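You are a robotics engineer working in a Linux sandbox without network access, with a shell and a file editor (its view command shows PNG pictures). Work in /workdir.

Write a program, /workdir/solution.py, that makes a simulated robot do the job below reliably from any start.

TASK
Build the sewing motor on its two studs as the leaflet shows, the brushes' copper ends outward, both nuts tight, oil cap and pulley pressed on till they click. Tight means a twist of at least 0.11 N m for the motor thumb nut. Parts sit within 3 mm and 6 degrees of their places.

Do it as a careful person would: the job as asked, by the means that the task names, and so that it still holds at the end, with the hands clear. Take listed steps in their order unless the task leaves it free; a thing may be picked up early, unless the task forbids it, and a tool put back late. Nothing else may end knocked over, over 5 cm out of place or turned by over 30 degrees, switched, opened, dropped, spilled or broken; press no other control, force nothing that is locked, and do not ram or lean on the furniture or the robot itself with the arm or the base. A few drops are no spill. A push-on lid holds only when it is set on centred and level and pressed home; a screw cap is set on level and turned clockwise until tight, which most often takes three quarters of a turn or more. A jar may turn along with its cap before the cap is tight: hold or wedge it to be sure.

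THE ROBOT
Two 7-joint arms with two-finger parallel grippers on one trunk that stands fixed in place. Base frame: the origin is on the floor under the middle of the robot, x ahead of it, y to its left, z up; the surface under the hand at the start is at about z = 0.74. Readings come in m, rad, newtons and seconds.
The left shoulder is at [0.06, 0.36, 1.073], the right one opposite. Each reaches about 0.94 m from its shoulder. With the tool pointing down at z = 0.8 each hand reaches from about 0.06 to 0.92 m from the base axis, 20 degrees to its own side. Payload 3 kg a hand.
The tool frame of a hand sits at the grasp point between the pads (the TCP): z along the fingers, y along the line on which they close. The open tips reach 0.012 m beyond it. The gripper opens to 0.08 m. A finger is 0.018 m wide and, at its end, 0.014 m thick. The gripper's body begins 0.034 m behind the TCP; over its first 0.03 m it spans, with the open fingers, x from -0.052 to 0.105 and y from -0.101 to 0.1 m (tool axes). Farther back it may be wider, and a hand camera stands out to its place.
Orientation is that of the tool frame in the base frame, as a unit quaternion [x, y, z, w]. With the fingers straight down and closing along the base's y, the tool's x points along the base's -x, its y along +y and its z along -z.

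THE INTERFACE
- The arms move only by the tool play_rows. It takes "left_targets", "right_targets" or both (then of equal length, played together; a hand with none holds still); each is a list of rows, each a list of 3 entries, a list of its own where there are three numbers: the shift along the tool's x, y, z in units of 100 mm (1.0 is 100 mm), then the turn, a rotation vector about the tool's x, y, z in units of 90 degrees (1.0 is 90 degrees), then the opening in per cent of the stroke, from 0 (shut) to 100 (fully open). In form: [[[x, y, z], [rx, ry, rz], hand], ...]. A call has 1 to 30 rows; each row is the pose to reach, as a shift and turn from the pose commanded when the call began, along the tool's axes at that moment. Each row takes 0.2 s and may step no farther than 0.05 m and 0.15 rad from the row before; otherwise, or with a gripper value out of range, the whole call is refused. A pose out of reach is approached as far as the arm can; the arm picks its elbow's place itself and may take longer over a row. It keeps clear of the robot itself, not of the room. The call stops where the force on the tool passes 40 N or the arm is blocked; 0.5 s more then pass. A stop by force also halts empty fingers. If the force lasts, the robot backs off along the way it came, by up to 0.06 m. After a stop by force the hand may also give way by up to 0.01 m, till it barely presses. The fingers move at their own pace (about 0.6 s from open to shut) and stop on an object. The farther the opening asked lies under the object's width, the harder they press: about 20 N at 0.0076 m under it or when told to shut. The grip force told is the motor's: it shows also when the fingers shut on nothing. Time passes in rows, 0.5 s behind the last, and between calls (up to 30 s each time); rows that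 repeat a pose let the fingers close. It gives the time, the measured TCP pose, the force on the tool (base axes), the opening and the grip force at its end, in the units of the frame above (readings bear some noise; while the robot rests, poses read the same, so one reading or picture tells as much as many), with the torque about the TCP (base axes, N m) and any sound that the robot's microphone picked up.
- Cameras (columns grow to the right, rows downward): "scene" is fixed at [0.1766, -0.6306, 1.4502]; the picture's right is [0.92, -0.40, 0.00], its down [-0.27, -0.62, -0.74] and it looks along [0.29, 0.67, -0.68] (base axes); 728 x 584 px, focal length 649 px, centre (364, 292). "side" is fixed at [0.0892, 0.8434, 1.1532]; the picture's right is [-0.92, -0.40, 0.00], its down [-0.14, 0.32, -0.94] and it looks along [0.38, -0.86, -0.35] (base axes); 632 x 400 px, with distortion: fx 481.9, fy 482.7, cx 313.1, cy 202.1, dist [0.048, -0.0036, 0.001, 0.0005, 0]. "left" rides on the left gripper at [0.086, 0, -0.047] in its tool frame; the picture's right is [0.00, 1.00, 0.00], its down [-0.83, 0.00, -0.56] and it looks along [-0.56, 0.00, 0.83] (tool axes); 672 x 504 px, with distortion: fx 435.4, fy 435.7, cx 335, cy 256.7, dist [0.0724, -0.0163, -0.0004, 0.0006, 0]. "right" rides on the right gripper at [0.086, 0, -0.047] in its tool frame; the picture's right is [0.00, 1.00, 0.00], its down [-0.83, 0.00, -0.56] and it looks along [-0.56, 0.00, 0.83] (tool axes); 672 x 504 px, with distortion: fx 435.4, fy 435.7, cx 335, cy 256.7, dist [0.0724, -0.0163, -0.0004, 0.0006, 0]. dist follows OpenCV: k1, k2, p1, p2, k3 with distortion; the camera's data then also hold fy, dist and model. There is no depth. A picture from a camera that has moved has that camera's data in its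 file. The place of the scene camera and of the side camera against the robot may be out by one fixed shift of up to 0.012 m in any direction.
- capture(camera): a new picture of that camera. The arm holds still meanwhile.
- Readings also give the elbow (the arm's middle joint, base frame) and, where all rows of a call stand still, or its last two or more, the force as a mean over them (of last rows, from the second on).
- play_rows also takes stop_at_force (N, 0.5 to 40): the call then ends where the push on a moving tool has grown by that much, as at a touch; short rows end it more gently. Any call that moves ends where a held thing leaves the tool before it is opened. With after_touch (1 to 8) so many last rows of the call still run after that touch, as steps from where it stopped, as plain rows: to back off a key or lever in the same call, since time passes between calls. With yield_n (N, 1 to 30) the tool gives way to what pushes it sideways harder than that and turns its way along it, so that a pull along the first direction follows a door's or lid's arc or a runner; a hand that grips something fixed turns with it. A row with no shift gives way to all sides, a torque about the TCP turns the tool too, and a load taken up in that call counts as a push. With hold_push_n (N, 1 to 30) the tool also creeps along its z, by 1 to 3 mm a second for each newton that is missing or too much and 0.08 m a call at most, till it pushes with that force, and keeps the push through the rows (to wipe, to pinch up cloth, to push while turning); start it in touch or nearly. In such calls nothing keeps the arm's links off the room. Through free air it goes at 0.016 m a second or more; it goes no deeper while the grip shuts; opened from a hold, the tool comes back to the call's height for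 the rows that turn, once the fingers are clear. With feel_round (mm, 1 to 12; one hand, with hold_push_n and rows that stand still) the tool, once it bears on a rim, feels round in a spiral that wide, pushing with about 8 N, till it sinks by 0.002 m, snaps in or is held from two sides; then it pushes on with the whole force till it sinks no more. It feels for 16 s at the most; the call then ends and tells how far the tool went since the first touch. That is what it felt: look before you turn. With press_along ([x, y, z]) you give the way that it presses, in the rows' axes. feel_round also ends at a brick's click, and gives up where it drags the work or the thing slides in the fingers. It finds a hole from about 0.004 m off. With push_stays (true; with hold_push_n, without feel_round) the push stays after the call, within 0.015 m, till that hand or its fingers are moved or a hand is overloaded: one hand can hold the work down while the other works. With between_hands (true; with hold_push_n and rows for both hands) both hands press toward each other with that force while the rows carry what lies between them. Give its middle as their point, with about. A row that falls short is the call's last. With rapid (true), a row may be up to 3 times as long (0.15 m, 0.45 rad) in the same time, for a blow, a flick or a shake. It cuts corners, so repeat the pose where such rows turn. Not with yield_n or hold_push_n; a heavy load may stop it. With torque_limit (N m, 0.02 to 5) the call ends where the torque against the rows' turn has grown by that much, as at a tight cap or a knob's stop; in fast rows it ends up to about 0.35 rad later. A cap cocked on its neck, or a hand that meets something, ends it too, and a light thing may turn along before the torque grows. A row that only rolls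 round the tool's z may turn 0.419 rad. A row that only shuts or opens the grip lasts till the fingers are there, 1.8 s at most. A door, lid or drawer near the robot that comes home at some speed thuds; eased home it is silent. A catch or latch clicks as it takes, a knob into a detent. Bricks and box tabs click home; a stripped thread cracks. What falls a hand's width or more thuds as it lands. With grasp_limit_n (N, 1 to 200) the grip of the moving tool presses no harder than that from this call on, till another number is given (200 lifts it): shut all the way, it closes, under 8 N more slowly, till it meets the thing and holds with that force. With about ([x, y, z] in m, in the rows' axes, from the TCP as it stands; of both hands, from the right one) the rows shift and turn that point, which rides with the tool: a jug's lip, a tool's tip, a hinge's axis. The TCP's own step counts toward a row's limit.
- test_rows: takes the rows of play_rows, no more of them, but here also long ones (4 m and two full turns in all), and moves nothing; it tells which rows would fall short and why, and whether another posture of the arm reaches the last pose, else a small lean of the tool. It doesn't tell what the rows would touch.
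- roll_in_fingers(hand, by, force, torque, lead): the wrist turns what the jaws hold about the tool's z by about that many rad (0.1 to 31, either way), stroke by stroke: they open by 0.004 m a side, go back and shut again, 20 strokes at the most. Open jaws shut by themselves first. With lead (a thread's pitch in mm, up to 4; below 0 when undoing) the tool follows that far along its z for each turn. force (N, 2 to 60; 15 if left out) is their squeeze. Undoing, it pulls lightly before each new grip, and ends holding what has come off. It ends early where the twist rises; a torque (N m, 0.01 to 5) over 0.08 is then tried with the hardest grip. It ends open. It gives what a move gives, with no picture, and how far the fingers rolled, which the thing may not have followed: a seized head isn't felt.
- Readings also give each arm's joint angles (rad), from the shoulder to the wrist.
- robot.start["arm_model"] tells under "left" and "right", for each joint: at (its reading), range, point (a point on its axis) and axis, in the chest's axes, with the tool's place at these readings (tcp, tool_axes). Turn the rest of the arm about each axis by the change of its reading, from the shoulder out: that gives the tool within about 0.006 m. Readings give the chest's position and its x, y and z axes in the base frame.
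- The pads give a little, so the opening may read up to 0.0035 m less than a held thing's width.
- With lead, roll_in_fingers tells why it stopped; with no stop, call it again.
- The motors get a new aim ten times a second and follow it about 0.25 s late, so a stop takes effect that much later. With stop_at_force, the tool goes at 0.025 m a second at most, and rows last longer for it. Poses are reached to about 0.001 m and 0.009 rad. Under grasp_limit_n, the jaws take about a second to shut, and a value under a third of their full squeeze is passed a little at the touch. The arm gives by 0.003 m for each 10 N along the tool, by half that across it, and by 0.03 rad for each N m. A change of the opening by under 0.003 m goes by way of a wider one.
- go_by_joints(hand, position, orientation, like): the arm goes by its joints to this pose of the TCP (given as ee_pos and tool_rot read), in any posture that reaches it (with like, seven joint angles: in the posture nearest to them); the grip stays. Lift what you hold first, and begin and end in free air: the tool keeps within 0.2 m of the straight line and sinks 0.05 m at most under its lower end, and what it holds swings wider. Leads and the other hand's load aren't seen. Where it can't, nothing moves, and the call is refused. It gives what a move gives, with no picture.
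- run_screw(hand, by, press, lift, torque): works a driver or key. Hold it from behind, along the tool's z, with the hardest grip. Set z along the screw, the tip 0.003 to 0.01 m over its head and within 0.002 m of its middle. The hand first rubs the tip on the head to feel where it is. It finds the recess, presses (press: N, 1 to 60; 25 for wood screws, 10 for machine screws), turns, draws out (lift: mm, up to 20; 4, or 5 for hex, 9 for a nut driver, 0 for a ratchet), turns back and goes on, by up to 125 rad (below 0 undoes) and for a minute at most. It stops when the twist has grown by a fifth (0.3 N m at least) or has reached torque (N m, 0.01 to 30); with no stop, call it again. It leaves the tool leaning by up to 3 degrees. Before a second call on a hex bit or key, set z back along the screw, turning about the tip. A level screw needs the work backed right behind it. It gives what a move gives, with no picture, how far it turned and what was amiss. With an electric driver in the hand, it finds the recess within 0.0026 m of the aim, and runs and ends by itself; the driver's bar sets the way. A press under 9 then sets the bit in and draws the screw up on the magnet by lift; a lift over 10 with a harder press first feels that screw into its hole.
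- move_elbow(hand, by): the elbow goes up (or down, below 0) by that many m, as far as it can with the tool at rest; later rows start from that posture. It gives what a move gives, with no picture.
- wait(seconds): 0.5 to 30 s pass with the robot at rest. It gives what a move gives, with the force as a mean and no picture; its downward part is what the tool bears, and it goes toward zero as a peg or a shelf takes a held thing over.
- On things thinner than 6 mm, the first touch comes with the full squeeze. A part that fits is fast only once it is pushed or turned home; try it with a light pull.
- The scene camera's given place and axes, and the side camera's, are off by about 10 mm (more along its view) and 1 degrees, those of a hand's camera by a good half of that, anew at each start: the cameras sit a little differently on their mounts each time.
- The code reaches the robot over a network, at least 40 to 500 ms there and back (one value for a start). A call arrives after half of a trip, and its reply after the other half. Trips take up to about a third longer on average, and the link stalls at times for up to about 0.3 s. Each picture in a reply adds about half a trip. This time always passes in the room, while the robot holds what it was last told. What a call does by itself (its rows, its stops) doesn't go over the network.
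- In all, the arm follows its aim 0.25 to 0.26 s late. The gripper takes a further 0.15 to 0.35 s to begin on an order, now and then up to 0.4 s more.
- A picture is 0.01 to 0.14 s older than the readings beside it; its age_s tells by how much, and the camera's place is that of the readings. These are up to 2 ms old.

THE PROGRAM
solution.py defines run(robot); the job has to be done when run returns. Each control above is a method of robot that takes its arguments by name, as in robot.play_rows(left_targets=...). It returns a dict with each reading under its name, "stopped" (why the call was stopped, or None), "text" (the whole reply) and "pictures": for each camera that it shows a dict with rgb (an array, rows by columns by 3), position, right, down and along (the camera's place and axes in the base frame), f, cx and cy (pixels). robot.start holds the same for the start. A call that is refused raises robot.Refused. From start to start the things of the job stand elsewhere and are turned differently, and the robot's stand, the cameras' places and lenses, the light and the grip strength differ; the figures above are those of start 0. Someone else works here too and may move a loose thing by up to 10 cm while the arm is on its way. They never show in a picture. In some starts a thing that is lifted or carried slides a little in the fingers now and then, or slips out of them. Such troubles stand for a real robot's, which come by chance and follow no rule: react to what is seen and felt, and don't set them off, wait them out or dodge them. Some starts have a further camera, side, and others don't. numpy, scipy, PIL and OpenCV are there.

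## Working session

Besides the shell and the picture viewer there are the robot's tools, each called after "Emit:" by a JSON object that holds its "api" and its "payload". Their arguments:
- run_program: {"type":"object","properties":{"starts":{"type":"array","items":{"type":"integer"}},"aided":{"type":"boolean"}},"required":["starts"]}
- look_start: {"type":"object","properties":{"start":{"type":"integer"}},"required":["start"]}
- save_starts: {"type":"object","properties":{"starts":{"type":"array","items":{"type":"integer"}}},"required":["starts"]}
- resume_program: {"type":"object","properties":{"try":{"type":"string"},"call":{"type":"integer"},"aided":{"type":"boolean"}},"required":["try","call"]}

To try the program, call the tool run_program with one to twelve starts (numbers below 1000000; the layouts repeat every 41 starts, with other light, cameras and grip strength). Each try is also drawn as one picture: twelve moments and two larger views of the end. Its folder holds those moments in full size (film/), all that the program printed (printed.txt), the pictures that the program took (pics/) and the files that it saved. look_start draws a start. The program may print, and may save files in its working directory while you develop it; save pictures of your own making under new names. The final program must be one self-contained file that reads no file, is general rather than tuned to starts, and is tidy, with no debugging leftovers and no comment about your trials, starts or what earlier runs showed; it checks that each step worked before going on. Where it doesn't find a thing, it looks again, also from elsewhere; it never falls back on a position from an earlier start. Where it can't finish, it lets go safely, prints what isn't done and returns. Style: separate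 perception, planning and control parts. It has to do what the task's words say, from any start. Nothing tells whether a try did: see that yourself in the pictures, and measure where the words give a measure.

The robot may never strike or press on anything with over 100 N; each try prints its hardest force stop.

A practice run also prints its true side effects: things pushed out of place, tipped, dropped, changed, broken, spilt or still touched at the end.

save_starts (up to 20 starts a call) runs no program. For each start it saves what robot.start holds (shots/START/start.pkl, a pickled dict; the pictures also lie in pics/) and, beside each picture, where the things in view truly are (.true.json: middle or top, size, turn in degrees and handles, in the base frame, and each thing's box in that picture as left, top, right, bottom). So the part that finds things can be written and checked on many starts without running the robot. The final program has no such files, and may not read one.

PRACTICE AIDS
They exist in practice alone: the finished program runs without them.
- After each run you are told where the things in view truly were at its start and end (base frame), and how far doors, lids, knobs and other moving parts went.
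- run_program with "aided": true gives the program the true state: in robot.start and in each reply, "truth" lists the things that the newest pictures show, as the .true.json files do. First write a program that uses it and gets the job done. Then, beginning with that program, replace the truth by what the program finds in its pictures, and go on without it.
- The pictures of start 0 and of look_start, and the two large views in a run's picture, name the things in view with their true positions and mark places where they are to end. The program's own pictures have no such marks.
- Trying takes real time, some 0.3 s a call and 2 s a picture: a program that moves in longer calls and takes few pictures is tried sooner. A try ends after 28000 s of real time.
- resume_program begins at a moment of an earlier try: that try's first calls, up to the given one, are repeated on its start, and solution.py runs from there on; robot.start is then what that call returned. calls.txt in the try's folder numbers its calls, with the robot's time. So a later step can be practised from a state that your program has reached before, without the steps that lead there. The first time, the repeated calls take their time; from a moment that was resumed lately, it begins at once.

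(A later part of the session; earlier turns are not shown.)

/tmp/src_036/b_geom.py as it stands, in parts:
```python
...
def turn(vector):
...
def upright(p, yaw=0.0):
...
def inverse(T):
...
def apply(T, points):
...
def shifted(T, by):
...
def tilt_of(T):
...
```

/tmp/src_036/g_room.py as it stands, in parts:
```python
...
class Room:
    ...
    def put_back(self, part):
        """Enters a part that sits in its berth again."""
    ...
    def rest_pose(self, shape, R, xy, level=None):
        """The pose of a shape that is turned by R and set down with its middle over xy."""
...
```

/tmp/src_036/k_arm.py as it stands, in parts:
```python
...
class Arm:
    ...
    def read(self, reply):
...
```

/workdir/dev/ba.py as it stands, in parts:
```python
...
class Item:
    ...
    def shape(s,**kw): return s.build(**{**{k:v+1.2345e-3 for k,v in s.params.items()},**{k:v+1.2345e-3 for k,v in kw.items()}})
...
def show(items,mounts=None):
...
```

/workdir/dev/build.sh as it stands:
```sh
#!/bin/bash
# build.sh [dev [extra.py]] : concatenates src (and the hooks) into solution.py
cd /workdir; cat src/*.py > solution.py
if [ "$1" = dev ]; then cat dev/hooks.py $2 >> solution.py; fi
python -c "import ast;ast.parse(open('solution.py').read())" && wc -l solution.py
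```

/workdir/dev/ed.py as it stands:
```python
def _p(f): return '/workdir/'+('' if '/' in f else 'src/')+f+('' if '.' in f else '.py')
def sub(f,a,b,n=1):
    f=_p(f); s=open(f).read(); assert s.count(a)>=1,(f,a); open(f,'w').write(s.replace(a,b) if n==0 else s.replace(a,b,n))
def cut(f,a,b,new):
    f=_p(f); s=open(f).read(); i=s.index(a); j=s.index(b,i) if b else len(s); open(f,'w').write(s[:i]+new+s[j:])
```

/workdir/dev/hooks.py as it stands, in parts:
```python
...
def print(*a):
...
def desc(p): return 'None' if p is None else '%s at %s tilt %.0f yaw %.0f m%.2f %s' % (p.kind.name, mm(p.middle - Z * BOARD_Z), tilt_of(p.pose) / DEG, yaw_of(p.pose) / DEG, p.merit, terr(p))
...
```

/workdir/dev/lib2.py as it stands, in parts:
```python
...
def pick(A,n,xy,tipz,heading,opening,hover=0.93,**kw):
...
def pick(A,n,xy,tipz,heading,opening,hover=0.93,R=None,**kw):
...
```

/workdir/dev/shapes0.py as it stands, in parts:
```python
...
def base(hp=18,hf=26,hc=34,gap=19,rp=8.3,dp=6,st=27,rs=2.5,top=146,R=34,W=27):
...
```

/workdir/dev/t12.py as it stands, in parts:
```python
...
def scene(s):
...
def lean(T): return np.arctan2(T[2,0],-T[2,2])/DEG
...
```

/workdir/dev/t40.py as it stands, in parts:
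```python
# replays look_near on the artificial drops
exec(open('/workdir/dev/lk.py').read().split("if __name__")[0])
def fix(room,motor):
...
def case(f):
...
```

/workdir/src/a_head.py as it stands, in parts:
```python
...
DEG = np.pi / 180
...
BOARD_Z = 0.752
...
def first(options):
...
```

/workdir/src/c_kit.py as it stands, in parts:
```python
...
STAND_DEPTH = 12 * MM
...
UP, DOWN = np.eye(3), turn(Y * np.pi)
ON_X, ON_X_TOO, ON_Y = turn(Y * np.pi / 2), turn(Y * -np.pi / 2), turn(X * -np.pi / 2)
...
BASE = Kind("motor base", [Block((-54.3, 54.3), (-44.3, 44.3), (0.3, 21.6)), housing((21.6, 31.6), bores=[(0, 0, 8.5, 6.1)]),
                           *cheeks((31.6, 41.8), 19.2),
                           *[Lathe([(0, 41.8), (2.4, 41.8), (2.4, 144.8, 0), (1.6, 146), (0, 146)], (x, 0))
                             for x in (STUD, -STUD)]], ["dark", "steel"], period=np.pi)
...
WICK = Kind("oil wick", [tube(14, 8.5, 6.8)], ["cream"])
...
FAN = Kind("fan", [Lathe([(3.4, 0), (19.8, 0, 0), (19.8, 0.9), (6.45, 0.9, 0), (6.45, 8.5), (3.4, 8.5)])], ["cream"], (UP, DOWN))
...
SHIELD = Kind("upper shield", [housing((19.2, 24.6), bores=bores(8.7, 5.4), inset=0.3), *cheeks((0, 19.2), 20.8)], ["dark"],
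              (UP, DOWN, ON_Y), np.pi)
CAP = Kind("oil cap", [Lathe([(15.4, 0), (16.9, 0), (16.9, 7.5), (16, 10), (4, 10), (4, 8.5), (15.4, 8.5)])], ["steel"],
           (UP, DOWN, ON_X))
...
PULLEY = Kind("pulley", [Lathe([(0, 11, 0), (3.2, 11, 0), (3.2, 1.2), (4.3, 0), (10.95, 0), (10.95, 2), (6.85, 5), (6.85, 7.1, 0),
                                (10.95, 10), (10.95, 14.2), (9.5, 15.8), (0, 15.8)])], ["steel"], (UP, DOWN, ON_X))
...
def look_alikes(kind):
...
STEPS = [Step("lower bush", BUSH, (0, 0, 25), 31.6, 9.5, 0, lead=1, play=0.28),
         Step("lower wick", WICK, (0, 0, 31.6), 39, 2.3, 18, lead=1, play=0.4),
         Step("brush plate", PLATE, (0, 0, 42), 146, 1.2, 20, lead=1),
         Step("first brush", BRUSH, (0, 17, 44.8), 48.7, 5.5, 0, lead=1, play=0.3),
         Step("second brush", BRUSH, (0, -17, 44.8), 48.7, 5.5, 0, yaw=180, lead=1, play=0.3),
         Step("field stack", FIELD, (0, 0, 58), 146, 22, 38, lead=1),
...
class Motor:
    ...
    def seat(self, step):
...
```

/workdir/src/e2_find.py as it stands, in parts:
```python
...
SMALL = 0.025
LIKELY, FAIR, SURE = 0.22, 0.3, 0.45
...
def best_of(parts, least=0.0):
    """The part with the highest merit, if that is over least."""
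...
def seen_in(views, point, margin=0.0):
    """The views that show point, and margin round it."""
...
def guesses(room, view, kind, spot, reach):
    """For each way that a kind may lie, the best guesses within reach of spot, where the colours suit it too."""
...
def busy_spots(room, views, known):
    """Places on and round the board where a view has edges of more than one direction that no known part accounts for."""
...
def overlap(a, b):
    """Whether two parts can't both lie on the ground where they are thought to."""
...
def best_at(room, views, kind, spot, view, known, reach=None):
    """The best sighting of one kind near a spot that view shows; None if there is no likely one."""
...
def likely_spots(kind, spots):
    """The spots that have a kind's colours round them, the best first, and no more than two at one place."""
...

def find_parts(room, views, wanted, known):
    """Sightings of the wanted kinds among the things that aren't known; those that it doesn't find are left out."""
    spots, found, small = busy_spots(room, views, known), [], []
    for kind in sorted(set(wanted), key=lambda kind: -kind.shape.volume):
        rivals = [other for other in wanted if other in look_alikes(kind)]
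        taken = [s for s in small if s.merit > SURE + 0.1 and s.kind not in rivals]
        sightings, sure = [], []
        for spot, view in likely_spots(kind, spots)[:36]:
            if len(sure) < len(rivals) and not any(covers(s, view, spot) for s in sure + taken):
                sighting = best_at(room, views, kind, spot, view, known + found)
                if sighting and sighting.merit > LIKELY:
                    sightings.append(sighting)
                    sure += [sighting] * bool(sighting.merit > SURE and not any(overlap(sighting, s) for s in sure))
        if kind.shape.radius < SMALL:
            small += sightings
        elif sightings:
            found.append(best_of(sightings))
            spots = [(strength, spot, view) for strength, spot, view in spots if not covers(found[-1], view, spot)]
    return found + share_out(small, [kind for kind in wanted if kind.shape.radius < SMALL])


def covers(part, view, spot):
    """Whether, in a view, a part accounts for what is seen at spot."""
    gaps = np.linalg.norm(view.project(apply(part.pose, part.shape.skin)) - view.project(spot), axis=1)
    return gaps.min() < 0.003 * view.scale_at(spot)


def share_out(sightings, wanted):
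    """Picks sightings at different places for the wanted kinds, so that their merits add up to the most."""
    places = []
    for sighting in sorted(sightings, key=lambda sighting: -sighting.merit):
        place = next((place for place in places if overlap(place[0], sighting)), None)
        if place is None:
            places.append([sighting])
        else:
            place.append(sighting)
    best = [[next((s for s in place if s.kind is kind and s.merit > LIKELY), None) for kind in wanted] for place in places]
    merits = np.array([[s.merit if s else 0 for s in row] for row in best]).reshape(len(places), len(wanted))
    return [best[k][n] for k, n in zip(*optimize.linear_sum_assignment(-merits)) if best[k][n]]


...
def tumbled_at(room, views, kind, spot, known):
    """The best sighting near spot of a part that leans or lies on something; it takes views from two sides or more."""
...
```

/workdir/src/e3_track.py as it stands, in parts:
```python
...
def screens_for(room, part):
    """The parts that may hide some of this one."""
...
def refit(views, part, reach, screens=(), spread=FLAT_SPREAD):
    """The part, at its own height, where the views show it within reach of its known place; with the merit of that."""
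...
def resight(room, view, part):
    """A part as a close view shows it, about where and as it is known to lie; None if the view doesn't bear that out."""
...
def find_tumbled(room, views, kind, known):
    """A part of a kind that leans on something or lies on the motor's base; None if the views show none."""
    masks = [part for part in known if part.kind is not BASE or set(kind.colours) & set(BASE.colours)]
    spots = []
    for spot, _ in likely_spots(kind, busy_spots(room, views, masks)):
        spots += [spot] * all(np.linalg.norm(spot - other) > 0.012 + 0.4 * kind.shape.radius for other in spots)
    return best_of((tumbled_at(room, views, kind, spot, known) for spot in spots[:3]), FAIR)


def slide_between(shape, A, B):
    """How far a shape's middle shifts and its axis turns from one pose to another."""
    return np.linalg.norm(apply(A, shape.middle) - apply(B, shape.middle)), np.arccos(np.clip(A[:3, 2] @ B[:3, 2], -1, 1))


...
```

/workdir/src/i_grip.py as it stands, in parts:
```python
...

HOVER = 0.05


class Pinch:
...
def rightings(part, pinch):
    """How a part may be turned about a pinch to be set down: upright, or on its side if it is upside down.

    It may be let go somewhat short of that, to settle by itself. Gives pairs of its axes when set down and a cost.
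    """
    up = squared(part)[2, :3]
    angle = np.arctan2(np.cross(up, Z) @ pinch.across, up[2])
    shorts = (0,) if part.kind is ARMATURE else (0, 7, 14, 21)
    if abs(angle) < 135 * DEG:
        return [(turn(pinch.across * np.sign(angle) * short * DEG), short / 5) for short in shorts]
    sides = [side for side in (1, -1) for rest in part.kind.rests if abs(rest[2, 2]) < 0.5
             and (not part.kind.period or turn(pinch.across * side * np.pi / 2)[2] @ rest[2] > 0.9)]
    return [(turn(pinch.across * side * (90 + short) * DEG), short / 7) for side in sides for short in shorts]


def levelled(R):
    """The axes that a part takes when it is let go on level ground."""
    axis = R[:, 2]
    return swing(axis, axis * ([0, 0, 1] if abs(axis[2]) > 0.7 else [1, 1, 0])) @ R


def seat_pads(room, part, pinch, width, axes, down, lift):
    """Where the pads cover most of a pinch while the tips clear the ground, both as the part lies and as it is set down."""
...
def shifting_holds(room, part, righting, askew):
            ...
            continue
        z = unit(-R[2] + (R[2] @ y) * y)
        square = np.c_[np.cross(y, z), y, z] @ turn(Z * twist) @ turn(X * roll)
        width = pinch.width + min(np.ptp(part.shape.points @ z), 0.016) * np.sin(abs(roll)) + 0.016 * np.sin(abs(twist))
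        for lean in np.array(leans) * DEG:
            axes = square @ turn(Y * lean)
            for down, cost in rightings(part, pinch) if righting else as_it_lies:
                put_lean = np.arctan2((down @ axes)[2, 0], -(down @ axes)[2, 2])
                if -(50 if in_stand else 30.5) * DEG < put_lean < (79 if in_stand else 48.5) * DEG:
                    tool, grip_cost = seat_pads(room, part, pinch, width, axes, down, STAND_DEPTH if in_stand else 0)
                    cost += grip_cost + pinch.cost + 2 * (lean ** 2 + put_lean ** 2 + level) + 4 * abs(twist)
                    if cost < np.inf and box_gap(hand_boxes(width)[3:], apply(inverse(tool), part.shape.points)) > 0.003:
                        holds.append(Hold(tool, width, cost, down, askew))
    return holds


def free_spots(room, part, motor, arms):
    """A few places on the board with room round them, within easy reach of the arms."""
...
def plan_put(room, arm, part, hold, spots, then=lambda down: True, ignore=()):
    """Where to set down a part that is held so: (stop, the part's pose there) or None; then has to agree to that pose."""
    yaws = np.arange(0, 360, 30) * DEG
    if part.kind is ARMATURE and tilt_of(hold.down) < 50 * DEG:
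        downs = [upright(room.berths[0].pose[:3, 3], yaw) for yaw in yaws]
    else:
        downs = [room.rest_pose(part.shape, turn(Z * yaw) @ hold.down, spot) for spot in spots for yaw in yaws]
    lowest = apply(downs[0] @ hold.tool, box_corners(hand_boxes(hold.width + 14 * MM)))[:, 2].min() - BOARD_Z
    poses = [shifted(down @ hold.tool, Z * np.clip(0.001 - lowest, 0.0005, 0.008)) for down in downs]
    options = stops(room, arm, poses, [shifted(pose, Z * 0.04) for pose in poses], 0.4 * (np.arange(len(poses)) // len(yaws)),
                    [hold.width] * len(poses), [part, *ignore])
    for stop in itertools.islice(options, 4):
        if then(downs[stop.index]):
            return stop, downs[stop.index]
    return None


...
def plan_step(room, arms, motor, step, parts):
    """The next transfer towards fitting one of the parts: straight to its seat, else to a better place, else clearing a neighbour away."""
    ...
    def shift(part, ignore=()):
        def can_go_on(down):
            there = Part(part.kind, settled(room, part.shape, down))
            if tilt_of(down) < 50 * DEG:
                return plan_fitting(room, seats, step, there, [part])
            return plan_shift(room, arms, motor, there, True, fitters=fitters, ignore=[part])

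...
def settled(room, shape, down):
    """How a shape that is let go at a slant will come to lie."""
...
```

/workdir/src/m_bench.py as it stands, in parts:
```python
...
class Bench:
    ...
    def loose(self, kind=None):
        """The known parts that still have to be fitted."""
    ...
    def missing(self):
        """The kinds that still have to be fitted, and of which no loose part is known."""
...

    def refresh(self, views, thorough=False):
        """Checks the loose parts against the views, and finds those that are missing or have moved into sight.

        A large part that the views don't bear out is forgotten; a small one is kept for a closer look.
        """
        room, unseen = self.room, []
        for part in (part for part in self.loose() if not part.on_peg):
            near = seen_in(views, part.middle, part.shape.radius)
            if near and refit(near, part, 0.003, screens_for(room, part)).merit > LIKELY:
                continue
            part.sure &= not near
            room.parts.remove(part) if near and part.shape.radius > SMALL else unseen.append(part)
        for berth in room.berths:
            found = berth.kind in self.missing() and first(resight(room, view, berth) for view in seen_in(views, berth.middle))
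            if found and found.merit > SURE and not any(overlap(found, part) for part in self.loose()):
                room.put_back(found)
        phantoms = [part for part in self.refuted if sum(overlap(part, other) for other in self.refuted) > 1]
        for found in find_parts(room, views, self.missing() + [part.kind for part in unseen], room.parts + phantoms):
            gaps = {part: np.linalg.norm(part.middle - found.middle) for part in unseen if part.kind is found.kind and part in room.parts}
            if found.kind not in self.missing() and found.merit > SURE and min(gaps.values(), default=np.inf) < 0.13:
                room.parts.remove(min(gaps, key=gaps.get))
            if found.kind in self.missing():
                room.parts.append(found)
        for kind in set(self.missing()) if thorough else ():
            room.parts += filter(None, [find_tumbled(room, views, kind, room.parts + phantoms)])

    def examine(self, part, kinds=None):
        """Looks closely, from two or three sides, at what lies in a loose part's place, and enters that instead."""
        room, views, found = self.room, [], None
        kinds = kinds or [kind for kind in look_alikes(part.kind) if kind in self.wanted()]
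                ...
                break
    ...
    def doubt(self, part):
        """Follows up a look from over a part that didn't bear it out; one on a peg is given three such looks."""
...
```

View /tmp/m.png

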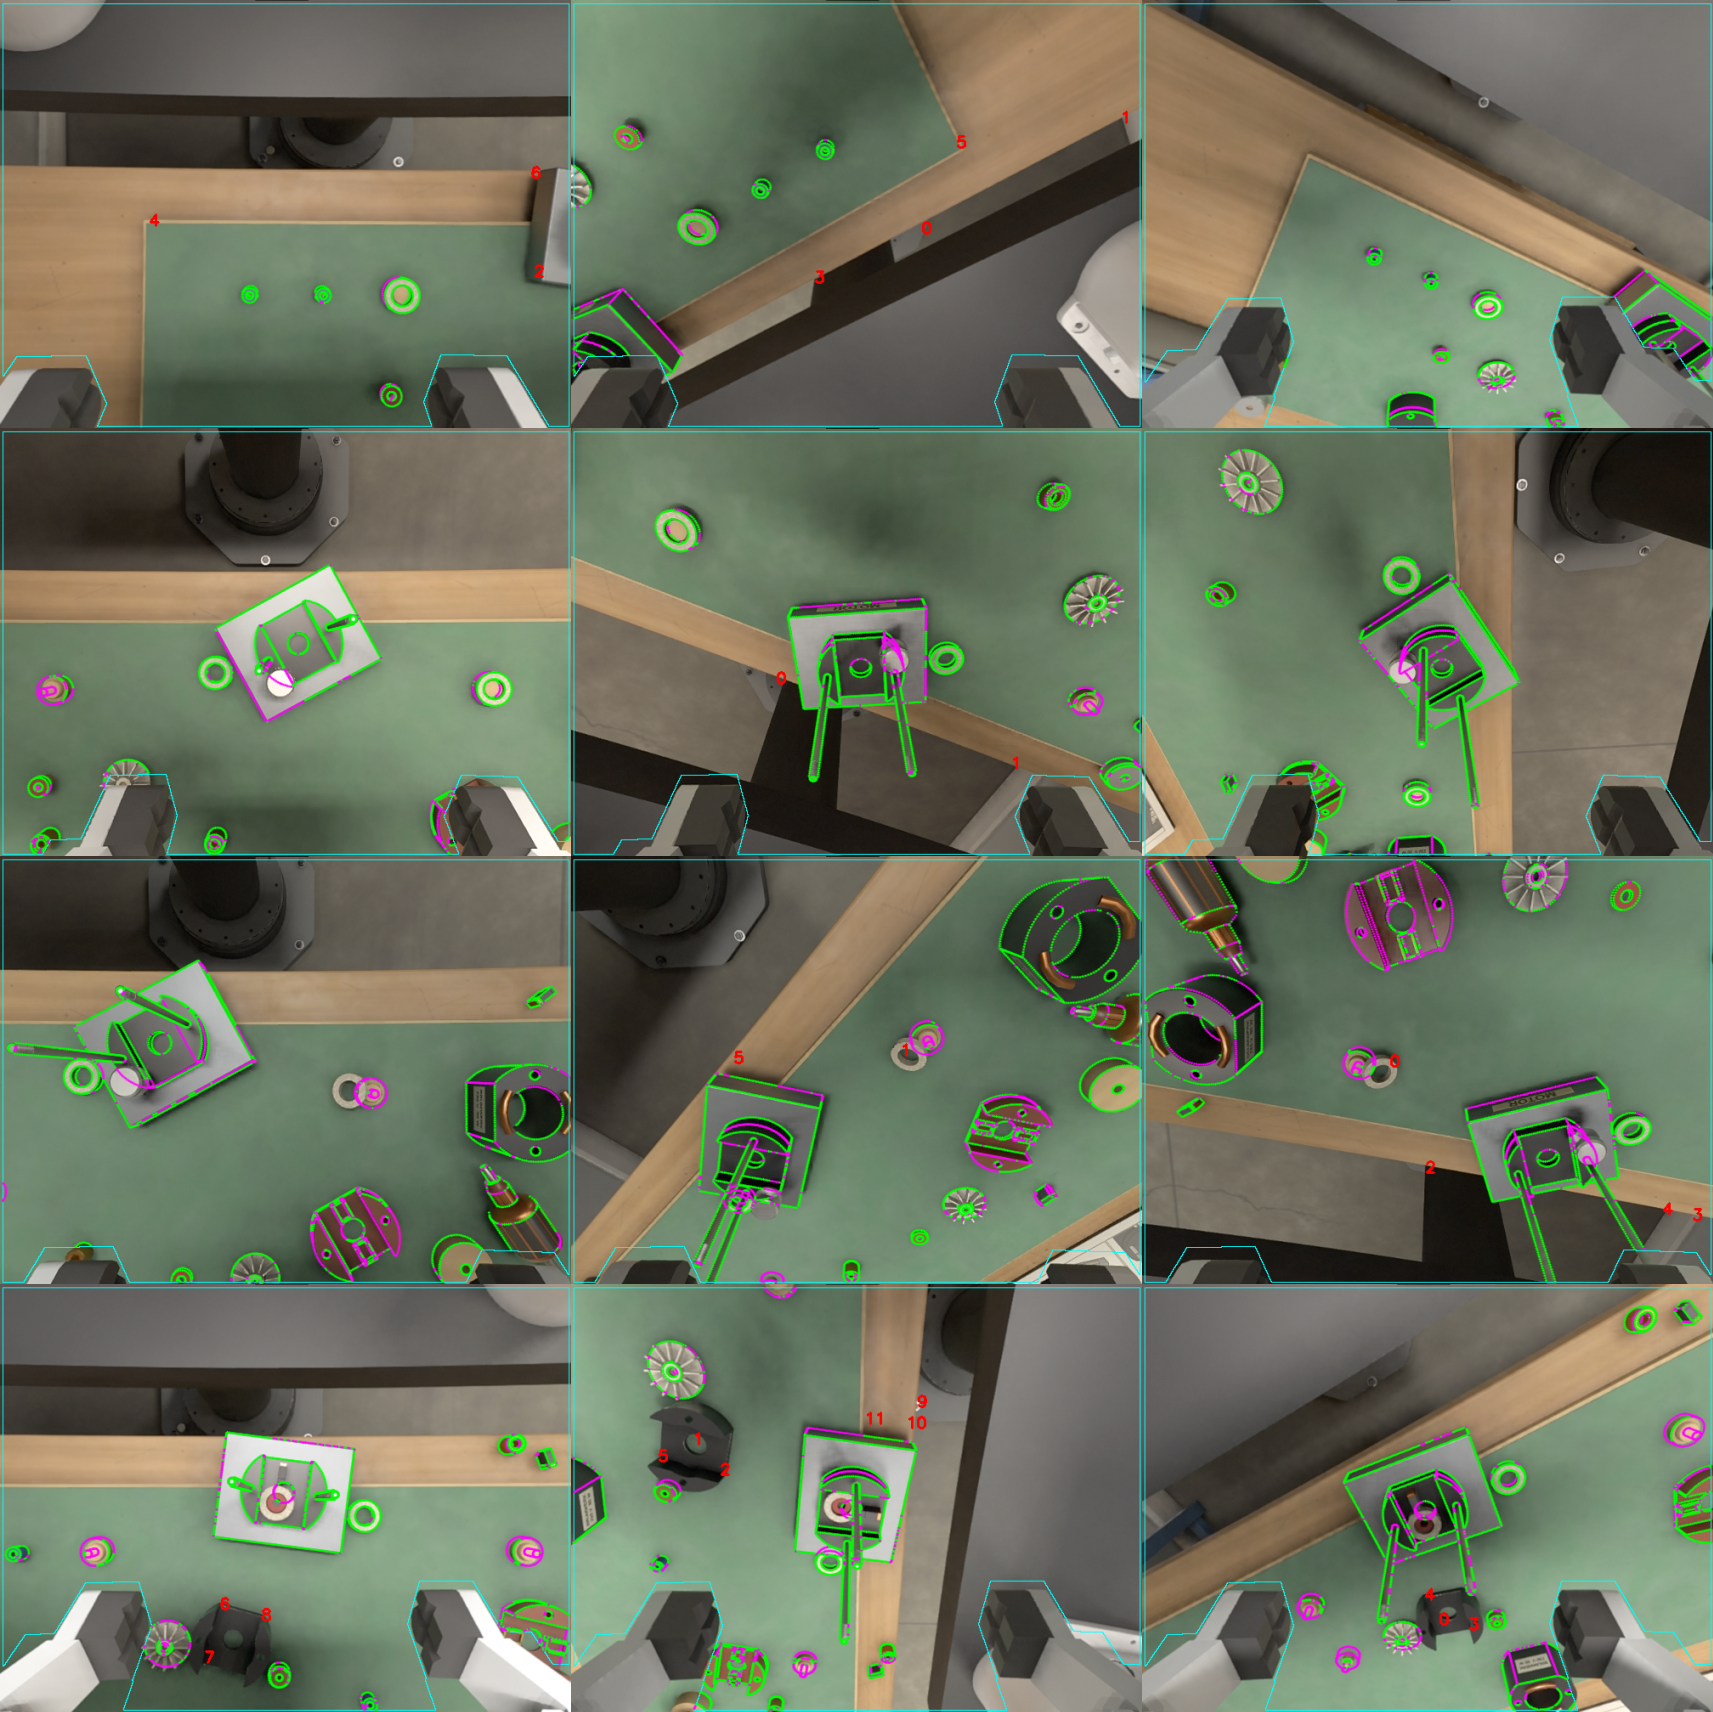

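```bash
cd /workdir; export OMP_NUM_THREADS=1 OPENBLAS_NUM_THREADS=1; cat > /tmp/a.py <<'E'
src=open('/workdir/dev/t40.py').read(); exec(src[:src.rindex("if __name__")])
P=builtins.print
b,V,d,known=case('/workdir/runs/036_start201/drops/0704.pkl'); P(d['true'])
for s,v in likely_spots(SHIELD,busy_spots(b.room,V,known))[:4]:
    G_=guesses(b.room,v,SHIELD,s,0.7*SHIELD.shape.radius+0.003)
    P(mm(s),[(desc(g)[13:],[p.kind.name for p in known if overlap(g,p)]) for g in G_[:4]])
    P('  ->',desc(best_at(b.room,V,SHIELD,s,v,known)))
b,V,d,known=case('/workdir/runs/036_start202/drops/0606.pkl'); P(d['true'])
masks=[p for p in known if p.kind is not BASE]
for s,v in likely_spots(WICK,busy_spots(b.room,V,masks))[:8]:
    t=time.time(); P(mm(s),V.index(v),desc(tumbled_at(b.room,V,WICK,s,known)),time.time()-t)
b,V,d,known=case('/workdir/runs/036_start202/drops/0464.pkl')
masks=[p for p in known if p.kind is not BASE]
for s,v in likely_spots(PULLEY,busy_spots(b.room,V,masks))[:12]:
    t=time.time(); P(mm(s),V.index(v),mm(apply(inverse(b.motor.base.pose),s)),desc(tumbled_at(b.room,V,PULLEY,s,known)),time.time()-t)
E
python /tmp/a.py
```

```text
{'name': 'upper end shield', 'centre': [0.408, 0.072, 0.764], 'size': [0.068, 0.054, 0.025], 'yaw': 74.0, 'tilt': 180, 'foot_top_z': [0.752, 0.777]}
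[418.6  56.4 757. ] [('at [408.4  71.6  12.3] tilt 180 yaw -108 m0.58 truth-[-0.4  0.4 -0.3] tilt180', []), ('at [408.4  71.6  12.3] tilt 180 yaw -96 m0.55 truth-[-0.4  0.4 -0.3] tilt180', []), ('at [408.4  71.6  12.3] tilt 180 yaw -120 m0.51 truth-[-0.4  0.4 -0.3] tilt180', []), ('at [393.   80.6  12.3] tilt 0 yaw 72 m0.40 truth-[15.  -8.6 -0.3] tilt180', [])]
  -> upper shield at [408.1  71.9  12.3] tilt 180 yaw -107 m0.51 truth-[-0.1  0.1 -0.3] tilt180
[410.   71.8 757. ] [('at [407.9  71.6  12.3] tilt 180 yaw -104 m0.60 truth-[ 0.1  0.4 -0.3] tilt180', []), ('at [407.4  72.3  12.3] tilt 180 yaw -114 m0.53 truth-[ 0.6 -0.3 -0.3] tilt180', []), ('at [407.9  71.6  12.3] tilt 180 yaw -95 m0.49 truth-[ 0.1  0.4 -0.3] tilt180', []), ('at [400.9  65.9  12.3] tilt 0 yaw 76 m0.40 truth-[ 7.1  6.1 -0.3] tilt180', [])]
  -> upper shield at [408.1  71.9  12.3] tilt 180 yaw -107 m0.51 truth-[-0.1  0.1 -0.3] tilt180
[392.2  98.5 757. ] [('at [407.9  71.6  12.3] tilt 180 yaw -104 m0.59 truth-[ 0.1  0.4 -0.3] tilt180', []), ('at [407.4  72.3  12.3] tilt 180 yaw -114 m0.52 truth-[ 0.6 -0.3 -0.3] tilt180', []), ('at [407.9  71.6  12.3] tilt 180 yaw -95 m0.49 truth-[ 0.1  0.4 -0.3] tilt180', []), ('at [400.2  65.8  12.3] tilt 0 yaw 76 m0.40 truth-[ 7.8  6.2 -0.3] tilt180', [])]
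  -> upper shield at [408.1  71.9  12.3] tilt 180 yaw -107 m0.51 truth-[-0.1  0.1 -0.3] tilt180
[440.5  80.8 757. ] [('at [408.4  71.6  12.3] tilt 180 yaw -108 m0.58 truth-[-0.4  0.4 -0.3] tilt180', []), ('at [408.4  71.6  12.3] tilt 180 yaw -96 m0.55 truth-[-0.4  0.4 -0.3] tilt180', []), ('at [408.4  71.6  12.3] tilt 180 yaw -120 m0.51 truth-[-0.4  0.4 -0.3] tilt180', []), ('at [393.   80.6  12.3] tilt 0 yaw 72 m0.40 truth-[15.  -8.6 -0.3] tilt180', [])]
  -> upper shield at [408.1  71.9  12.3] tilt 180 yaw -107 m0.51 truth-[-0.1  0.1 -0.3] tilt180
{'name': 'felt oil wick', 'centre': [0.478, 0.209, 0.761], 'size': [0.028, 0.028, 0.007], 'yaw': -97.0, 'tilt': 27, 'foot_top_z': [0.752, 0.771]}
[471.9  44.1 757. ] 0 oil wick at [455.   53.2  48.8] tilt 113 yaw -71 m0.32 truth-[ 12.  -62.2 -45.8] tilt180 2.8160858154296875
[452.   32.9 757. ] 2 oil wick at [455.4  52.2  48. ] tilt 68 yaw -60 m0.32 truth-[ 11.6 -61.2 -45. ] tilt180 2.614326000213623
[455.1  26.8 757. ] 0 oil wick at [467.9  44.7  51.4] tilt 9 yaw 1 m0.24 truth-[ -0.9 -53.7 -48.4] tilt180 2.8452134132385254
[410.1  10.5 757. ] 2 oil wick at [430.9  22.   34. ] tilt 115 yaw -100 m0.17 truth-[ 36.1 -31.  -31. ] tilt180 2.116025686264038
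[487.8  22.4 757. ] 1 oil wick at [468.3  44.1  50.6] tilt 166 yaw 97 m0.26 truth-[ -1.3 -53.1 -47.6] tilt180 2.6627326011657715
[437.6  50.4 757. ] 0 oil wick at [424.6  60.6  48.3] tilt 134 yaw -162 m0.28 truth-[ 42.4 -69.6 -45.3] tilt180 2.600980281829834
[453.   86.6 757. ] 0 oil wick at [454.8  90.8  44.8] tilt 84 yaw -118 m0.26 truth-[ 12.2 -99.8 -41.8] tilt180 2.48340106010437
[402.2  27.8 757. ] 0 oil wick at [417.3  40.   29.8] tilt 45 yaw -144 m0.29 truth-[ 49.7 -49.  -26.8] tilt180 2.7005741596221924
[471.4  58.9 757. ] 2 [-17.5 -25.2   5. ] pulley at [469.8  48.   49.3] tilt 0 yaw -92 m0.52  3.0272676944732666
[450.8  40.6 757. ] 1 [-23.8   1.7   5. ] pulley at [469.8  48.   49.3] tilt 1 yaw -56 m0.52  2.853058338165283
[425.5 118.1 757. ] 2 [ 56.4 -13.1   5. ] pulley at [435.2 105.6  29.6] tilt 2 yaw 89 m0.15  1.6472101211547852
[428.4  91.  757. ] 0 [31.2 -2.7  5. ] pulley at [445.2  91.1  48.2] tilt 91 yaw -27 m0.17  1.6787190437316895
[463.1  36.6 757. ] 0 [-33.1  -7.2   5. ] pulley at [469.8  48.   49.3] tilt 0 yaw -4 m0.52  2.7748663425445557
[420.3 112.4 757. ] 0 [53.9 -5.9  5. ] None 1.3566133975982666
[408.9  81.6 757. ] 2 [32.3 18.9  5. ] pulley at [421.4  60.   41.5] tilt 148 yaw -155 m0.13  2.106210231781006
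[438.6  85.7 757. ] 1 [21.7 -9.2  5. ] None 1.463120698928833
[444.7  79.8 757. ] 2 [ 13.6 -11.8   5. ] pulley at [467.2  58.3  46.7] tilt 117 yaw -48 m0.16  2.072869062423706
[380.8  63.1 757. ] 1 [29.5 52.4  5. ] pulley at [401.9  59.1  33.1] tilt 83 yaw -150 m0.23  3.2096500396728516
[457.6 109.1 757. ] 2 [ 33.2 -37.1   5. ] pulley at [438.1  88.6  53.7] tilt 95 yaw 117 m0.31  2.0587940216064453
[455.1  93.1 757. ] 0 [ 20.3 -27.2   5. ] pulley at [444.   90.3  48.2] tilt 96 yaw -113 m0.17  2.4509291648864746
```

```bash
cd /workdir; export OMP_NUM_THREADS=1 OPENBLAS_NUM_THREADS=1; cat > /tmp/e4.py <<'E'
exec(open('/workdir/dev/ed.py').read())
cut('e2_find','def find_parts(','def covers(','''def sightings_of(room, views, kind, count, spots, known):
    """The likely sightings of a kind at the spots; it stops looking when it is sure of count places."""
    found, sure = [], []
    for spot, view in likely_spots(kind, spots)[:36]:
        if len(sure) < count and not any(covers(sighting, view, spot) for sighting in sure):
            sighting = best_of([best_at(room, views, kind, spot, view, known)], LIKELY)
            found += filter(None, [sighting])
            if best_of([sighting], SURE) and not any(overlap(sighting, other) for other in sure):
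                sure.append(sighting)
    return found


def find_parts(room, views, missing, known, elsewhere=()):
    """Sightings, among the things that aren't known, of the missing kinds and (if sure) of those thought to lie elsewhere."""
    spots, found = busy_spots(room, views, known), []
    wanted = [(kind, LIKELY) for kind in missing] + [(kind, SURE) for kind in elsewhere]
    for large in (True, False):
        group, sightings = [(kind, least) for kind, least in wanted if (kind.shape.radius > SMALL) == large], []
        for kind in sorted({kind for kind, _ in group}, key=lambda kind: -kind.shape.volume):
            taken = found + [s for s in sightings if s.merit > SURE + 0.1 * (not large) and s.kind not in look_alikes(kind)]
            free = [(strength, spot, view) for strength, spot, view in spots if not any(covers(s, view, spot) for s in taken)]
            sightings += sightings_of(room, views, kind, sum(other in look_alikes(kind) for other, _ in group), free, known + taken)
        found += share_out(sightings, group)
    return found


''')
sub('e2_find','''    """Picks sightings at different places for the wanted kinds, so that their merits add up to the most."""''',
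'''    """Picks sightings at different places for the wanted kinds (each with its least merit), so that their merits add up to the most."""''')
sub('e2_find','''best = [[next((s for s in place if s.kind is kind and s.merit > LIKELY), None) for kind in wanted] for place in places]''',
'''best = [[best_of((s for s in place if s.kind is kind), least) for kind, least in wanted] for place in places]''')
sub('m_bench','find_parts(room, views, self.missing() + [part.kind for part in unseen], room.parts + phantoms)','find_parts(room, views, self.missing(), room.parts + phantoms, [part.kind for part in unseen])')
sub('m_bench','not in self.missing() and found.merit > SURE and min(','not in self.missing() and min(')
cut('e3_track','    masks = [part for part in known if','def slide_between','''    tried, found = [], None
    for masks in (known, [part for part in known if part.kind is not BASE]):
        most = len(tried) + 3
        for spot, _ in likely_spots(kind, busy_spots(room, views, masks)):
            if len(tried) < most and all(np.linalg.norm(spot - other) > 0.012 + 0.4 * kind.shape.radius for other in tried):
                tried.append(spot)
                found = best_of([found, tumbled_at(room, views, kind, spot, known)], (FAIR + SURE) / 2)
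            if best_of([found], SURE):
                return found
    return found


''')
E
python /tmp/e4.py; cat dev/r8.sh dev/r12.sh; cat dev/t8.py | head -40; (python dev/t40.py 0 2 > /tmp/o0.txt 2>&1 & python dev/t40.py 1 2 > /tmp/o1.txt 2>&1; wait); cat /tmp/o0.txt /tmp/o1.txt | grep -c "^ok"; cat /tmp/o0.txt /tmp/o1.txt | grep -v "^ok" | grep -v "thumb nut at" | cut -c1-250;  cat /tmp/o0.txt /tmp/o1.txt | grep "^ok" | grep " T'" | cut -c1-250
```

```text
export OMP_NUM_THREADS=1 OPENBLAS_NUM_THREADS=1; rm -f /tmp/found*.pkl; (timeout 1500 python dev/t8.py 41 61 > /tmp/a.txt 2>&1 &  timeout 1500 python dev/t8.py 61 81 > /tmp/b.txt 2>&1; wait); cat /tmp/a.txt /tmp/b.txt | sed -E 's/( (stack|armature|shield|plate|cap|bush|brush) 0\.[4-9][0-9],?)//g; s/ (nut|pulley) 0\.[4-9][0-9] r0,?( |$)/ /g; s/ (nut|pulley) 0\.[4-9][0-9] r0,?( |$)/ /g'
export OMP_NUM_THREADS=1 OPENBLAS_NUM_THREADS=1; (python dev/t12.py 41 61 > /tmp/a12.txt 2>&1 &  python dev/t12.py 61 81 > /tmp/b12.txt 2>&1; wait); cat /tmp/a12.txt /tmp/b12.txt
exec(open('/workdir/dev/p0.py').read())
NAME={'lower':BASE,'bearing':BUSH,'brush plate':PLATE,'carbon':BRUSH,'field':FIELD,'upper':SHIELD,'cap':CAP,'armature':ARMATURE}
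def kind_of(t): return next((NAME[n] for n in NAME if n in t['name']),None)
def setup(s):
    cams,V=calviews(s); W=[v for v in V if v.tag=='mid']
    room=Room(); room.board=tboard(s); room.leaflet=find_leaflet([v for v in V if v.tag in('high','mid')],room.board); balance_colours(W)
    known=[Part(BASE,CAL[s]['base'])]+[Part(k,room.board@frame(np.array(p)*MM)) for k,p in PEGS]
    return room,V,W,known
def tall(W):
    out=[]
    for v in W:
        for t in v.truth:
            if kind_of(t) and not any(u['name']==t['name'] and np.linalg.norm(np.array(u['centre'])-t['centre'])<.003 for u in out): out.append(t)
    return out
def lab(c,TT):
    u=min(TT,key=lambda u:np.linalg.norm(c.middle[:2]-u['centre'][:2])); d=np.linalg.norm(c.middle[:2]-u['centre'][:2])*1000
    r=[r is c.rest for r in c.kind.rests].index(True); n=c.kind.name.split()[-1]
    if c.kind in(NUT,PULLEY): return '%s %.2f r%d%s%s'%(n,c.merit,r,'t' if c.tip else '',' ON '+u['name'] if d<8 else '')
    tl=tilt_of(c.pose)/DEG
    ok=kind_of(u) is c.kind and d<2.5 and abs(tl-u['tilt'])<3.5
    return '%s %.2f'%(n,c.merit) if ok else '**%s %.2f r%d tilt%.0f (%s d%.0f t%d)'%(n,c.merit,r,tl,u['name'],d,u['tilt'])
if __name__=='__main__':
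  out={}
  for s in range(*map(int,sys.argv[1:])):
    room,V,W,known=setup(s); TT=tall(W); t=time.time()
    F=find_parts(room,W,LOOSE,known)
    print(s,'%.0fs'%(time.time()-t),len(F),', '.join(lab(c,TT) for c in F),flush=True)
    out[s]=[(c.kind.name,c.pose,c.merit,[r is c.rest for r in c.kind.rests].index(True)) for c in F]
  pickle.dump(out,open(f'/tmp/found{sys.argv[1]}.pkl','wb'))
58
BAD 199 [691, 694, 697] oil wick true (array([ 659.3, -467.3, -738. ]), 90) ['oil wick at [448.8 118.7   3.4] tilt 0 yaw -0 m0.74 truth-[ 0.2 -0.7 -0.4] tilt0'] 3s
??  200 [108, 111, 114] pulley true  ['pulley at [ 421.9 -121.5    7.9] tilt 0 yaw 0 m0.41 '] 7s
BAD 200 [1140, 1143, 1146] brush plate true (array([-6. , 63.5, 21. ]), 156) ['brush plate at [386.7 118.1   8. ] tilt 180 yaw -92 m0.45 truth-[-0.7 -0.1 13. ] tilt156'] 7s
??  201 [81, 84, 95] pulley true  [] 69s
BAD 201 [396, 399, 402] oil wick true (array([-4.9, -8.6, 35. ]), 0) ['oil wick at [299.4 188.4   3.4] tilt 0 yaw -0 m0.75 truth-[-0.4 -0.4 -0.4] tilt0'] 3s
BAD 203 [403, 406, 409] fan true (array([-25.9,  -0.6,  46. ]), 0) ['fan at [263.1 210.5  -7.7] tilt 180 yaw 180 m0.22 truth-[ 208.9 -200.5   53.7] tilt0'] 44s
BAD 203 [999, 1004, 1007] oil wick true (array([ 2.3,  0.9, 44. ]), 48) [] 83s
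??  200 [79, 83, 86] pulley true  ['pulley at [ 338.6 -260.5    7.9] tilt 0 yaw 0 m0.47 '] 5s
BAD 200 [634, 637, 640] fan true (array([ 2.1,  0.6, 42. ]), 16) ['fan at [209.9   4.2  -7.7] tilt 180 yaw 180 m0.25 truth-[226.1  74.8  49.7] tilt16'] 14s
BAD 201 [163, 166, 169] oil wick true (array([-4.9, -8.6, 35. ]), 0) [] 7s
BAD 201 [657, 660, 665] carbon brush true (array([-3. , 15.8, 38. ]), 0) [] 51s
??  202 [468, 471, 474] pulley true  ['pulley at [469.8  48.   49.3] tilt 0 yaw -92 m0.52  T'] 39s
??  203 [484, 487, 490] pulley true  ['pulley at [398.1 -95.9   7.9] tilt 0 yaw -0 m0.51 '] 4s
ok  199 [969, 972, 975] fan true (array([-34.1, -21. ,  40. ]), 52) ['fan at [365.6 -12.8  40.2] tilt 48 yaw -75 m0.52 truth-[ 0.4 -0.2 -0.2] tilt52 T'] 61s
ok  201 [210, 213, 216] stud sleeve true (array([-278.1,  -87.2,    9. ]), 0) ['stud sleeve at [ 330.5 -170.2    8.9] tilt 0 yaw 2 m0.78 truth-[-0.5  0.2  0.1] tilt0 T'] 13s
ok  202 [519, 522, 525] thrust washer true (array([-247.3,    0.2,   11. ]), 0) ['thrust washer at [ 558.9 -154.8   10.8] tilt 0 yaw 5 m0.64 truth-[ 0.1 -0.2  0.2] tilt0 T'] 2s
ok  202 [610, 613, 616] oil wick true (array([ 111.1, -102.8,    9. ]), 27) ['oil wick at [478.1 208.9   9.5] tilt 28 yaw -168 m0.67 truth-[-0.1  0.1 -0.5] tilt27 T'] 27s
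ok  201 [482, 485, 488] thrust washer true (array([-4.9, -8.6, 34. ]), 0) ['thrust washer at [287.2 111.1  37.1] tilt 5 yaw -103 m0.61 truth-[-0.2 -0.1 -3.1] tilt0 T'] 24s
ok  203 [379, 382, 385] fan true (array([-120.1,   16.5,   10. ]), 0) ['fan at [460.2 -84.7  10.3] tilt 0 yaw 0 m0.89 truth-[-0.2 -0.3 -0.3] tilt0 T'] 1s
ok  203 [665, 668, 671] armature true (array([256.5, -57.9,  63. ]), 0) ['armature at [514.3 295.1  63. ] tilt 0 yaw 0 m0.83 truth-[-0.3 -0.1 -0. ] tilt0 T'] 20s
```

```bash
cd /workdir; export OMP_NUM_THREADS=1 OPENBLAS_NUM_THREADS=1; cat > /tmp/e5.py <<'E'
exec(open('/workdir/dev/ed.py').read())
cut('m_bench','    def refresh(self','    def examine(self','''    def unconfirmed(self, views):
        """The loose parts that the views don't show. Where they should, a large one is forgotten and a small one is in doubt."""
        unseen = []
        for part in (part for part in self.loose() if not part.on_peg):
            near = seen_in(views, part.middle, part.shape.radius)
            if not near or refit(near, part, 0.003, screens_for(self.room, part)).merit < LIKELY:
                part.sure &= not near
                if near and part.shape.radius > SMALL:
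                    self.room.parts.remove(part)
                else:
                    unseen.append(part)
        return unseen

    def refresh(self, views, thorough=False):
        """Finds the parts that are missing or have moved into sight; if thorough, also those that lean or lie on something."""
        room, unseen, weak = self.room, self.unconfirmed(views), []
        for berth in room.berths:
            found = berth.kind in self.missing() and first(resight(room, view, berth) for view in seen_in(views, berth.middle))
            if found and found.merit > SURE and not any(overlap(found, part) for part in self.loose()):
                room.put_back(found)
        phantoms = [part for part in self.refuted if sum(overlap(part, other) for other in self.refuted) > 1]
        for found in find_parts(room, views, self.missing(), room.parts + phantoms, [part.kind for part in unseen]):
            gaps = {part: np.linalg.norm(part.middle - found.middle) for part in unseen if part.kind is found.kind and part in room.parts}
            if found.kind not in self.missing() and min(gaps.values(), default=np.inf) < 0.13:
                room.parts.remove(min(gaps, key=gaps.get))
            if found.kind in self.missing():
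                (weak if thorough and found.merit < SURE else room.parts).append(found)
        for kind in self.missing() if thorough else ():
            rivals = [part for part in weak if part.kind is kind and part not in room.parts]
            room.parts += filter(None, [best_of(rivals + [find_tumbled(room, views, kind, room.parts + phantoms)])])

''')
# ---- turning flat parts over
sub('i_grip','''HOVER = 0.05
''','''HOVER = 0.05
TOPPLING = 61 * DEG
''')
sub('i_grip','''    It may be let go somewhat short of that, to settle by itself. Gives pairs of its axes when set down and a cost.
''','''    It may be let go somewhat short of that, to settle by itself; a flat part that can't stand on its side is let go
    as soon as it will topple upright. Gives pairs of its axes when set down and a cost.
''')
sub('i_grip','''    sides = [side for side in (1, -1) for rest''','''    if part.kind in (CAP, FAN):
        return [(turn(pinch.across * side * TOPPLING), 0) for side in (1, -1)]
    sides = [side for side in (1, -1) for rest''')
sub('i_grip','if abs(axis[2]) > 0.7 else','if abs(axis[2]) > 0.42 else')
cut('i_grip','                if -(50 if in_stand','                    cost += grip_cost','''                least, most, lift = (-50, 79, STAND_DEPTH) if in_stand else (-30.5, 93, 0.03) if topples(down) else (-30.5, 48.5, 0)
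                if least * DEG < put_lean < most * DEG:
                    tool, grip_cost = seat_pads(room, part, pinch, width, axes, down, lift)
''')
sub('i_grip','''def levelled(R):''','''def topples(down):
    return abs(tilt_of(down) - TOPPLING) < 1e-6


def levelled(R):''')
sub('i_grip','''    poses = [shifted(down @ hold.tool, Z * np.clip(''','''    if topples(hold.down):
        downs, lowest = [shifted(down, Z * max(0, rise - lowest)) for rise in (0.005, 0.02) for down in downs], 0.005
    poses = [shifted(down @ hold.tool, Z * np.clip(''')
sub('i_grip','''            if tilt_of(down) < 50 * DEG:
                return plan_fitting''','''            if tilt_of(there.pose) < 50 * DEG:
                return plan_fitting''')
E
python /tmp/e5.py; bash dev/build.sh; cat dev/t12.py
```

```text
2815 solution.py
# planner test on found poses
exec(open('/workdir/dev/p0.py').read())
F=pickle.load(open('/workdir/dev/found.pkl','rb')); KN={k.name:k for k in LOOSE}
class R0:
    def __init__(s,k): s.start=pickle.load(open('/workdir/shots/0/start.pkl','rb'))
def scene(s):
    room=Room(); room.board=tboard(s); room.leaflet=F['leaflet',s]; motor=Motor(Part(BASE,CAL[s]['base']))
    room.parts=[motor.base]+[Part(k,room.board@frame(np.array(p)*MM),True) for k,p in PEGS]; room.set_stand(room.parts[-1])
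    room.parts+=[Part(KN[n],T) for n,T,m,r in F[s]]
    rb=R0(s); arms=[Arm(rb,h) for h in('left','right')]
    return room,motor,arms
def lean(T): return np.arctan2(T[2,0],-T[2,2])/DEG
if __name__=='__main__':
  for s in range(*map(int,sys.argv[1:])):
    room,motor,arms=scene(s); t=time.time(); out=[]
    for st in STEPS:
        c=[p for p in room.parts if p.kind is st.kind and p not in motor.parts]
        if not c: out.append('MISSING '+st.name); continue
        part=min(c,key=lambda p:tilt_of(p.pose))
        for n in range(5):
            try: pl=plan_step(room,arms,motor,st,[part])
            except Trouble as e: out.append('**%s: %s'%(st.name,e)); break
            pl.arm.joints=pl.pick.posture
            if pl.put is None:
                if pl.pick.cost>3.5 or pl.pick.opening-pl.hold.width<0.008: out.append('(%s c%.1f o%.0f)'%(st.name,pl.pick.cost,1e3*(pl.pick.opening-pl.hold.width)))
                break
            out.append('%s[%s %s t%.0f l%.0f>%.0f d%.0f c%.0f]'%(('' if pl.part is part else 'BLOCK')+'SKEW'*pl.hold.askew+'SHAFT'*bool(pl.part.kind is ARMATURE and pl.hold.width<0.02),pl.part.kind.name.split()[-1],pl.arm.side[0],tilt_of(pl.part.pose)/DEG,lean(pl.pick.pose),lean(pl.put.pose),tilt_of(pl.down)/DEG,pl.pick.cost))
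            pl.part.pose=settled(room,pl.part.shape,pl.down); pl.part.on_peg=pl.part.kind is ARMATURE and tilt_of(pl.down)<0.5
        part.pose=motor.seat(st); motor.parts.append(part)
    print(s,'%.0fs'%(time.time()-t),' '.join(out),flush=True)
```

```bash
cd /workdir; export OMP_NUM_THREADS=1 OPENBLAS_NUM_THREADS=1; cat > dev/t41.py <<'E'
exec(open('/workdir/dev/t12.py').read().split("if __name__")[0])
import random
def chain(room,motor,arms,st,part):
    out=[]
    for n in range(5):
        try: pl=plan_step(room,arms,motor,st,[part])
        except Trouble as e: out.append('**%s'%e); break
        if pl.put is None: out.append('FIT l%.0f'%lean(pl.pick.pose)); break
        out.append('%s[%s t%.0f l%.0f>%.0f d%.0f h%.0f c%.0f]'%(('' if pl.part is part else 'BLOCK')+'SKEW'*pl.hold.askew,pl.arm.side[0],tilt_of(pl.part.pose)/DEG,lean(pl.pick.pose),lean(pl.put.pose),tilt_of(pl.down)/DEG,1e3*(apply(pl.down,pl.part.shape.points)[:,2].min()-BOARD_Z),pl.pick.cost))
        pl.part.pose=settled(room,pl.part.shape,pl.down)
    return ' '.join(out)
def upto(s,k):
    room,motor,arms=scene(s)
    for st in STEPS[:k]:
        c=[p for p in room.parts if p.kind is st.kind and p not in motor.parts]
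        c[0].pose=motor.seat(st); motor.parts.append(c[0])
    return room,motor,arms,[p for p in room.parts if p.kind is STEPS[k].kind and p not in motor.parts][0]
cases={'a':[(12,DOWN),(7,DOWN),(7,turn(Y*150*DEG)),(12,ON_X)],'b':[(3,turn(X*np.pi/2)),(3,turn(X*-np.pi/2)),(9,DOWN),(2,DOWN),(5,DOWN),(5,ON_Y),(5,turn(Y*80*DEG))]}[sys.argv[1]]
for s in (41,50,69):
  for k,R in cases:
    random.seed(s+k); room,motor,arms,part=upto(s,k); part.on_peg=False; room.parts.remove(part)
    sp=random.choice(free_spots(room,part,motor,arms)); part.pose=room.rest_pose(part.shape,turn(Z*random.random()*6)@R,sp); room.parts.append(part); t=time.time()
    print(s,STEPS[k].name,chain(room,motor,arms,STEPS[k],part),'%.0fs'%(time.time()-t),flush=True)
E
(timeout 400 python dev/t41.py a > /tmp/o0.txt 2>&1 & timeout 400 python dev/t41.py b > /tmp/o1.txt 2>&1; wait); cat /tmp/o0.txt /tmp/o1.txt
```

```text
41 oil cap [r t180 l-29>90 d61 h48 c8] FIT l0 2s
41 fan [l t180 l-29>90 d61 h47 c8] FIT l-0 2s
41 fan [l t150 l-29>60 d61 h10 c5] FIT l-0 1s
41 oil cap [r t90 l-29>47 d14 h0 c7] FIT l-0 1s
50 oil cap [r t180 l-29>90 d61 h48 c8] FIT l0 2s
50 fan [r t180 l-29>90 d61 h47 c8] FIT l-0 2s
50 fan [r t150 l-20>69 d61 h19 c5] FIT l-0 2s
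50 oil cap [r t90 l-29>47 d14 h0 c7] FIT l-0 1s
Traceback (most recent call last):
  File "/workdir/dev/t41.py", line 21, in <module>
    random.seed(s+k); room,motor,arms,part=upto(s,k); part.on_peg=False; room.parts.remove(part)
                                           ~~~~^^^^^
  File "/workdir/dev/t41.py", line 16, in upto
    c[0].pose=motor.seat(st); motor.parts.append(c[0])
    ~^^^
IndexError: list index out of range
41 first brush [r t90 l47>-29 d14 h-0 c6] FIT l-0 1s
41 first brush [r t90 l-29>47 d14 h0 c6] FIT l-0 1s
41 upper shield [r t180 l-29>47 d104 h0 c5] [l t90 l47>-29 d14 h0 c6] FIT l-0 2s
41 brush plate [r t180 l-29>47 d104 h0 c5] [r t90 l-29>47 d14 h-0 c6] FIT l-0 2s
41 field stack **no way to take the field stack 71s
41 field stack [l t90 l47>-29 d14 h0 c6] FIT l-0 1s
41 field stack **no way to take the field stack 2s
50 first brush [r t90 l47>-29 d14 h-0 c5] FIT l-0 0s
50 first brush [r t90 l-29>47 d14 h0 c6] FIT l0 0s
50 upper shield [r t180 l47>-29 d104 h0 c4] [r t90 l47>-29 d14 h0 c5] FIT l-0 1s
50 brush plate [l t180 l47>-29 d104 h0 c5] [l t90 l-29>47 d14 h-0 c5] FIT l0 1s
50 field stack **no way to take the field stack 64s
50 field stack [r t90 l47>-29 d14 h0 c5] FIT l0 1s
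50 field stack **no way to take the field stack 2s
69 first brush [l t90 l-29>47 d14 h-0 c6] FIT l-0 1s
69 first brush [l t90 l47>-29 d14 h0 c5] FIT l-0 1s
Traceback (most recent call last):
  File "/workdir/dev/t41.py", line 21, in <module>
    random.seed(s+k); room,motor,arms,part=upto(s,k); part.on_peg=False; room.parts.remove(part)
                                           ~~~~^^^^^
  File "/workdir/dev/t41.py", line 16, in upto
    c[0].pose=motor.seat(st); motor.parts.append(c[0])
    ~^^^
IndexError: list index out of range
```

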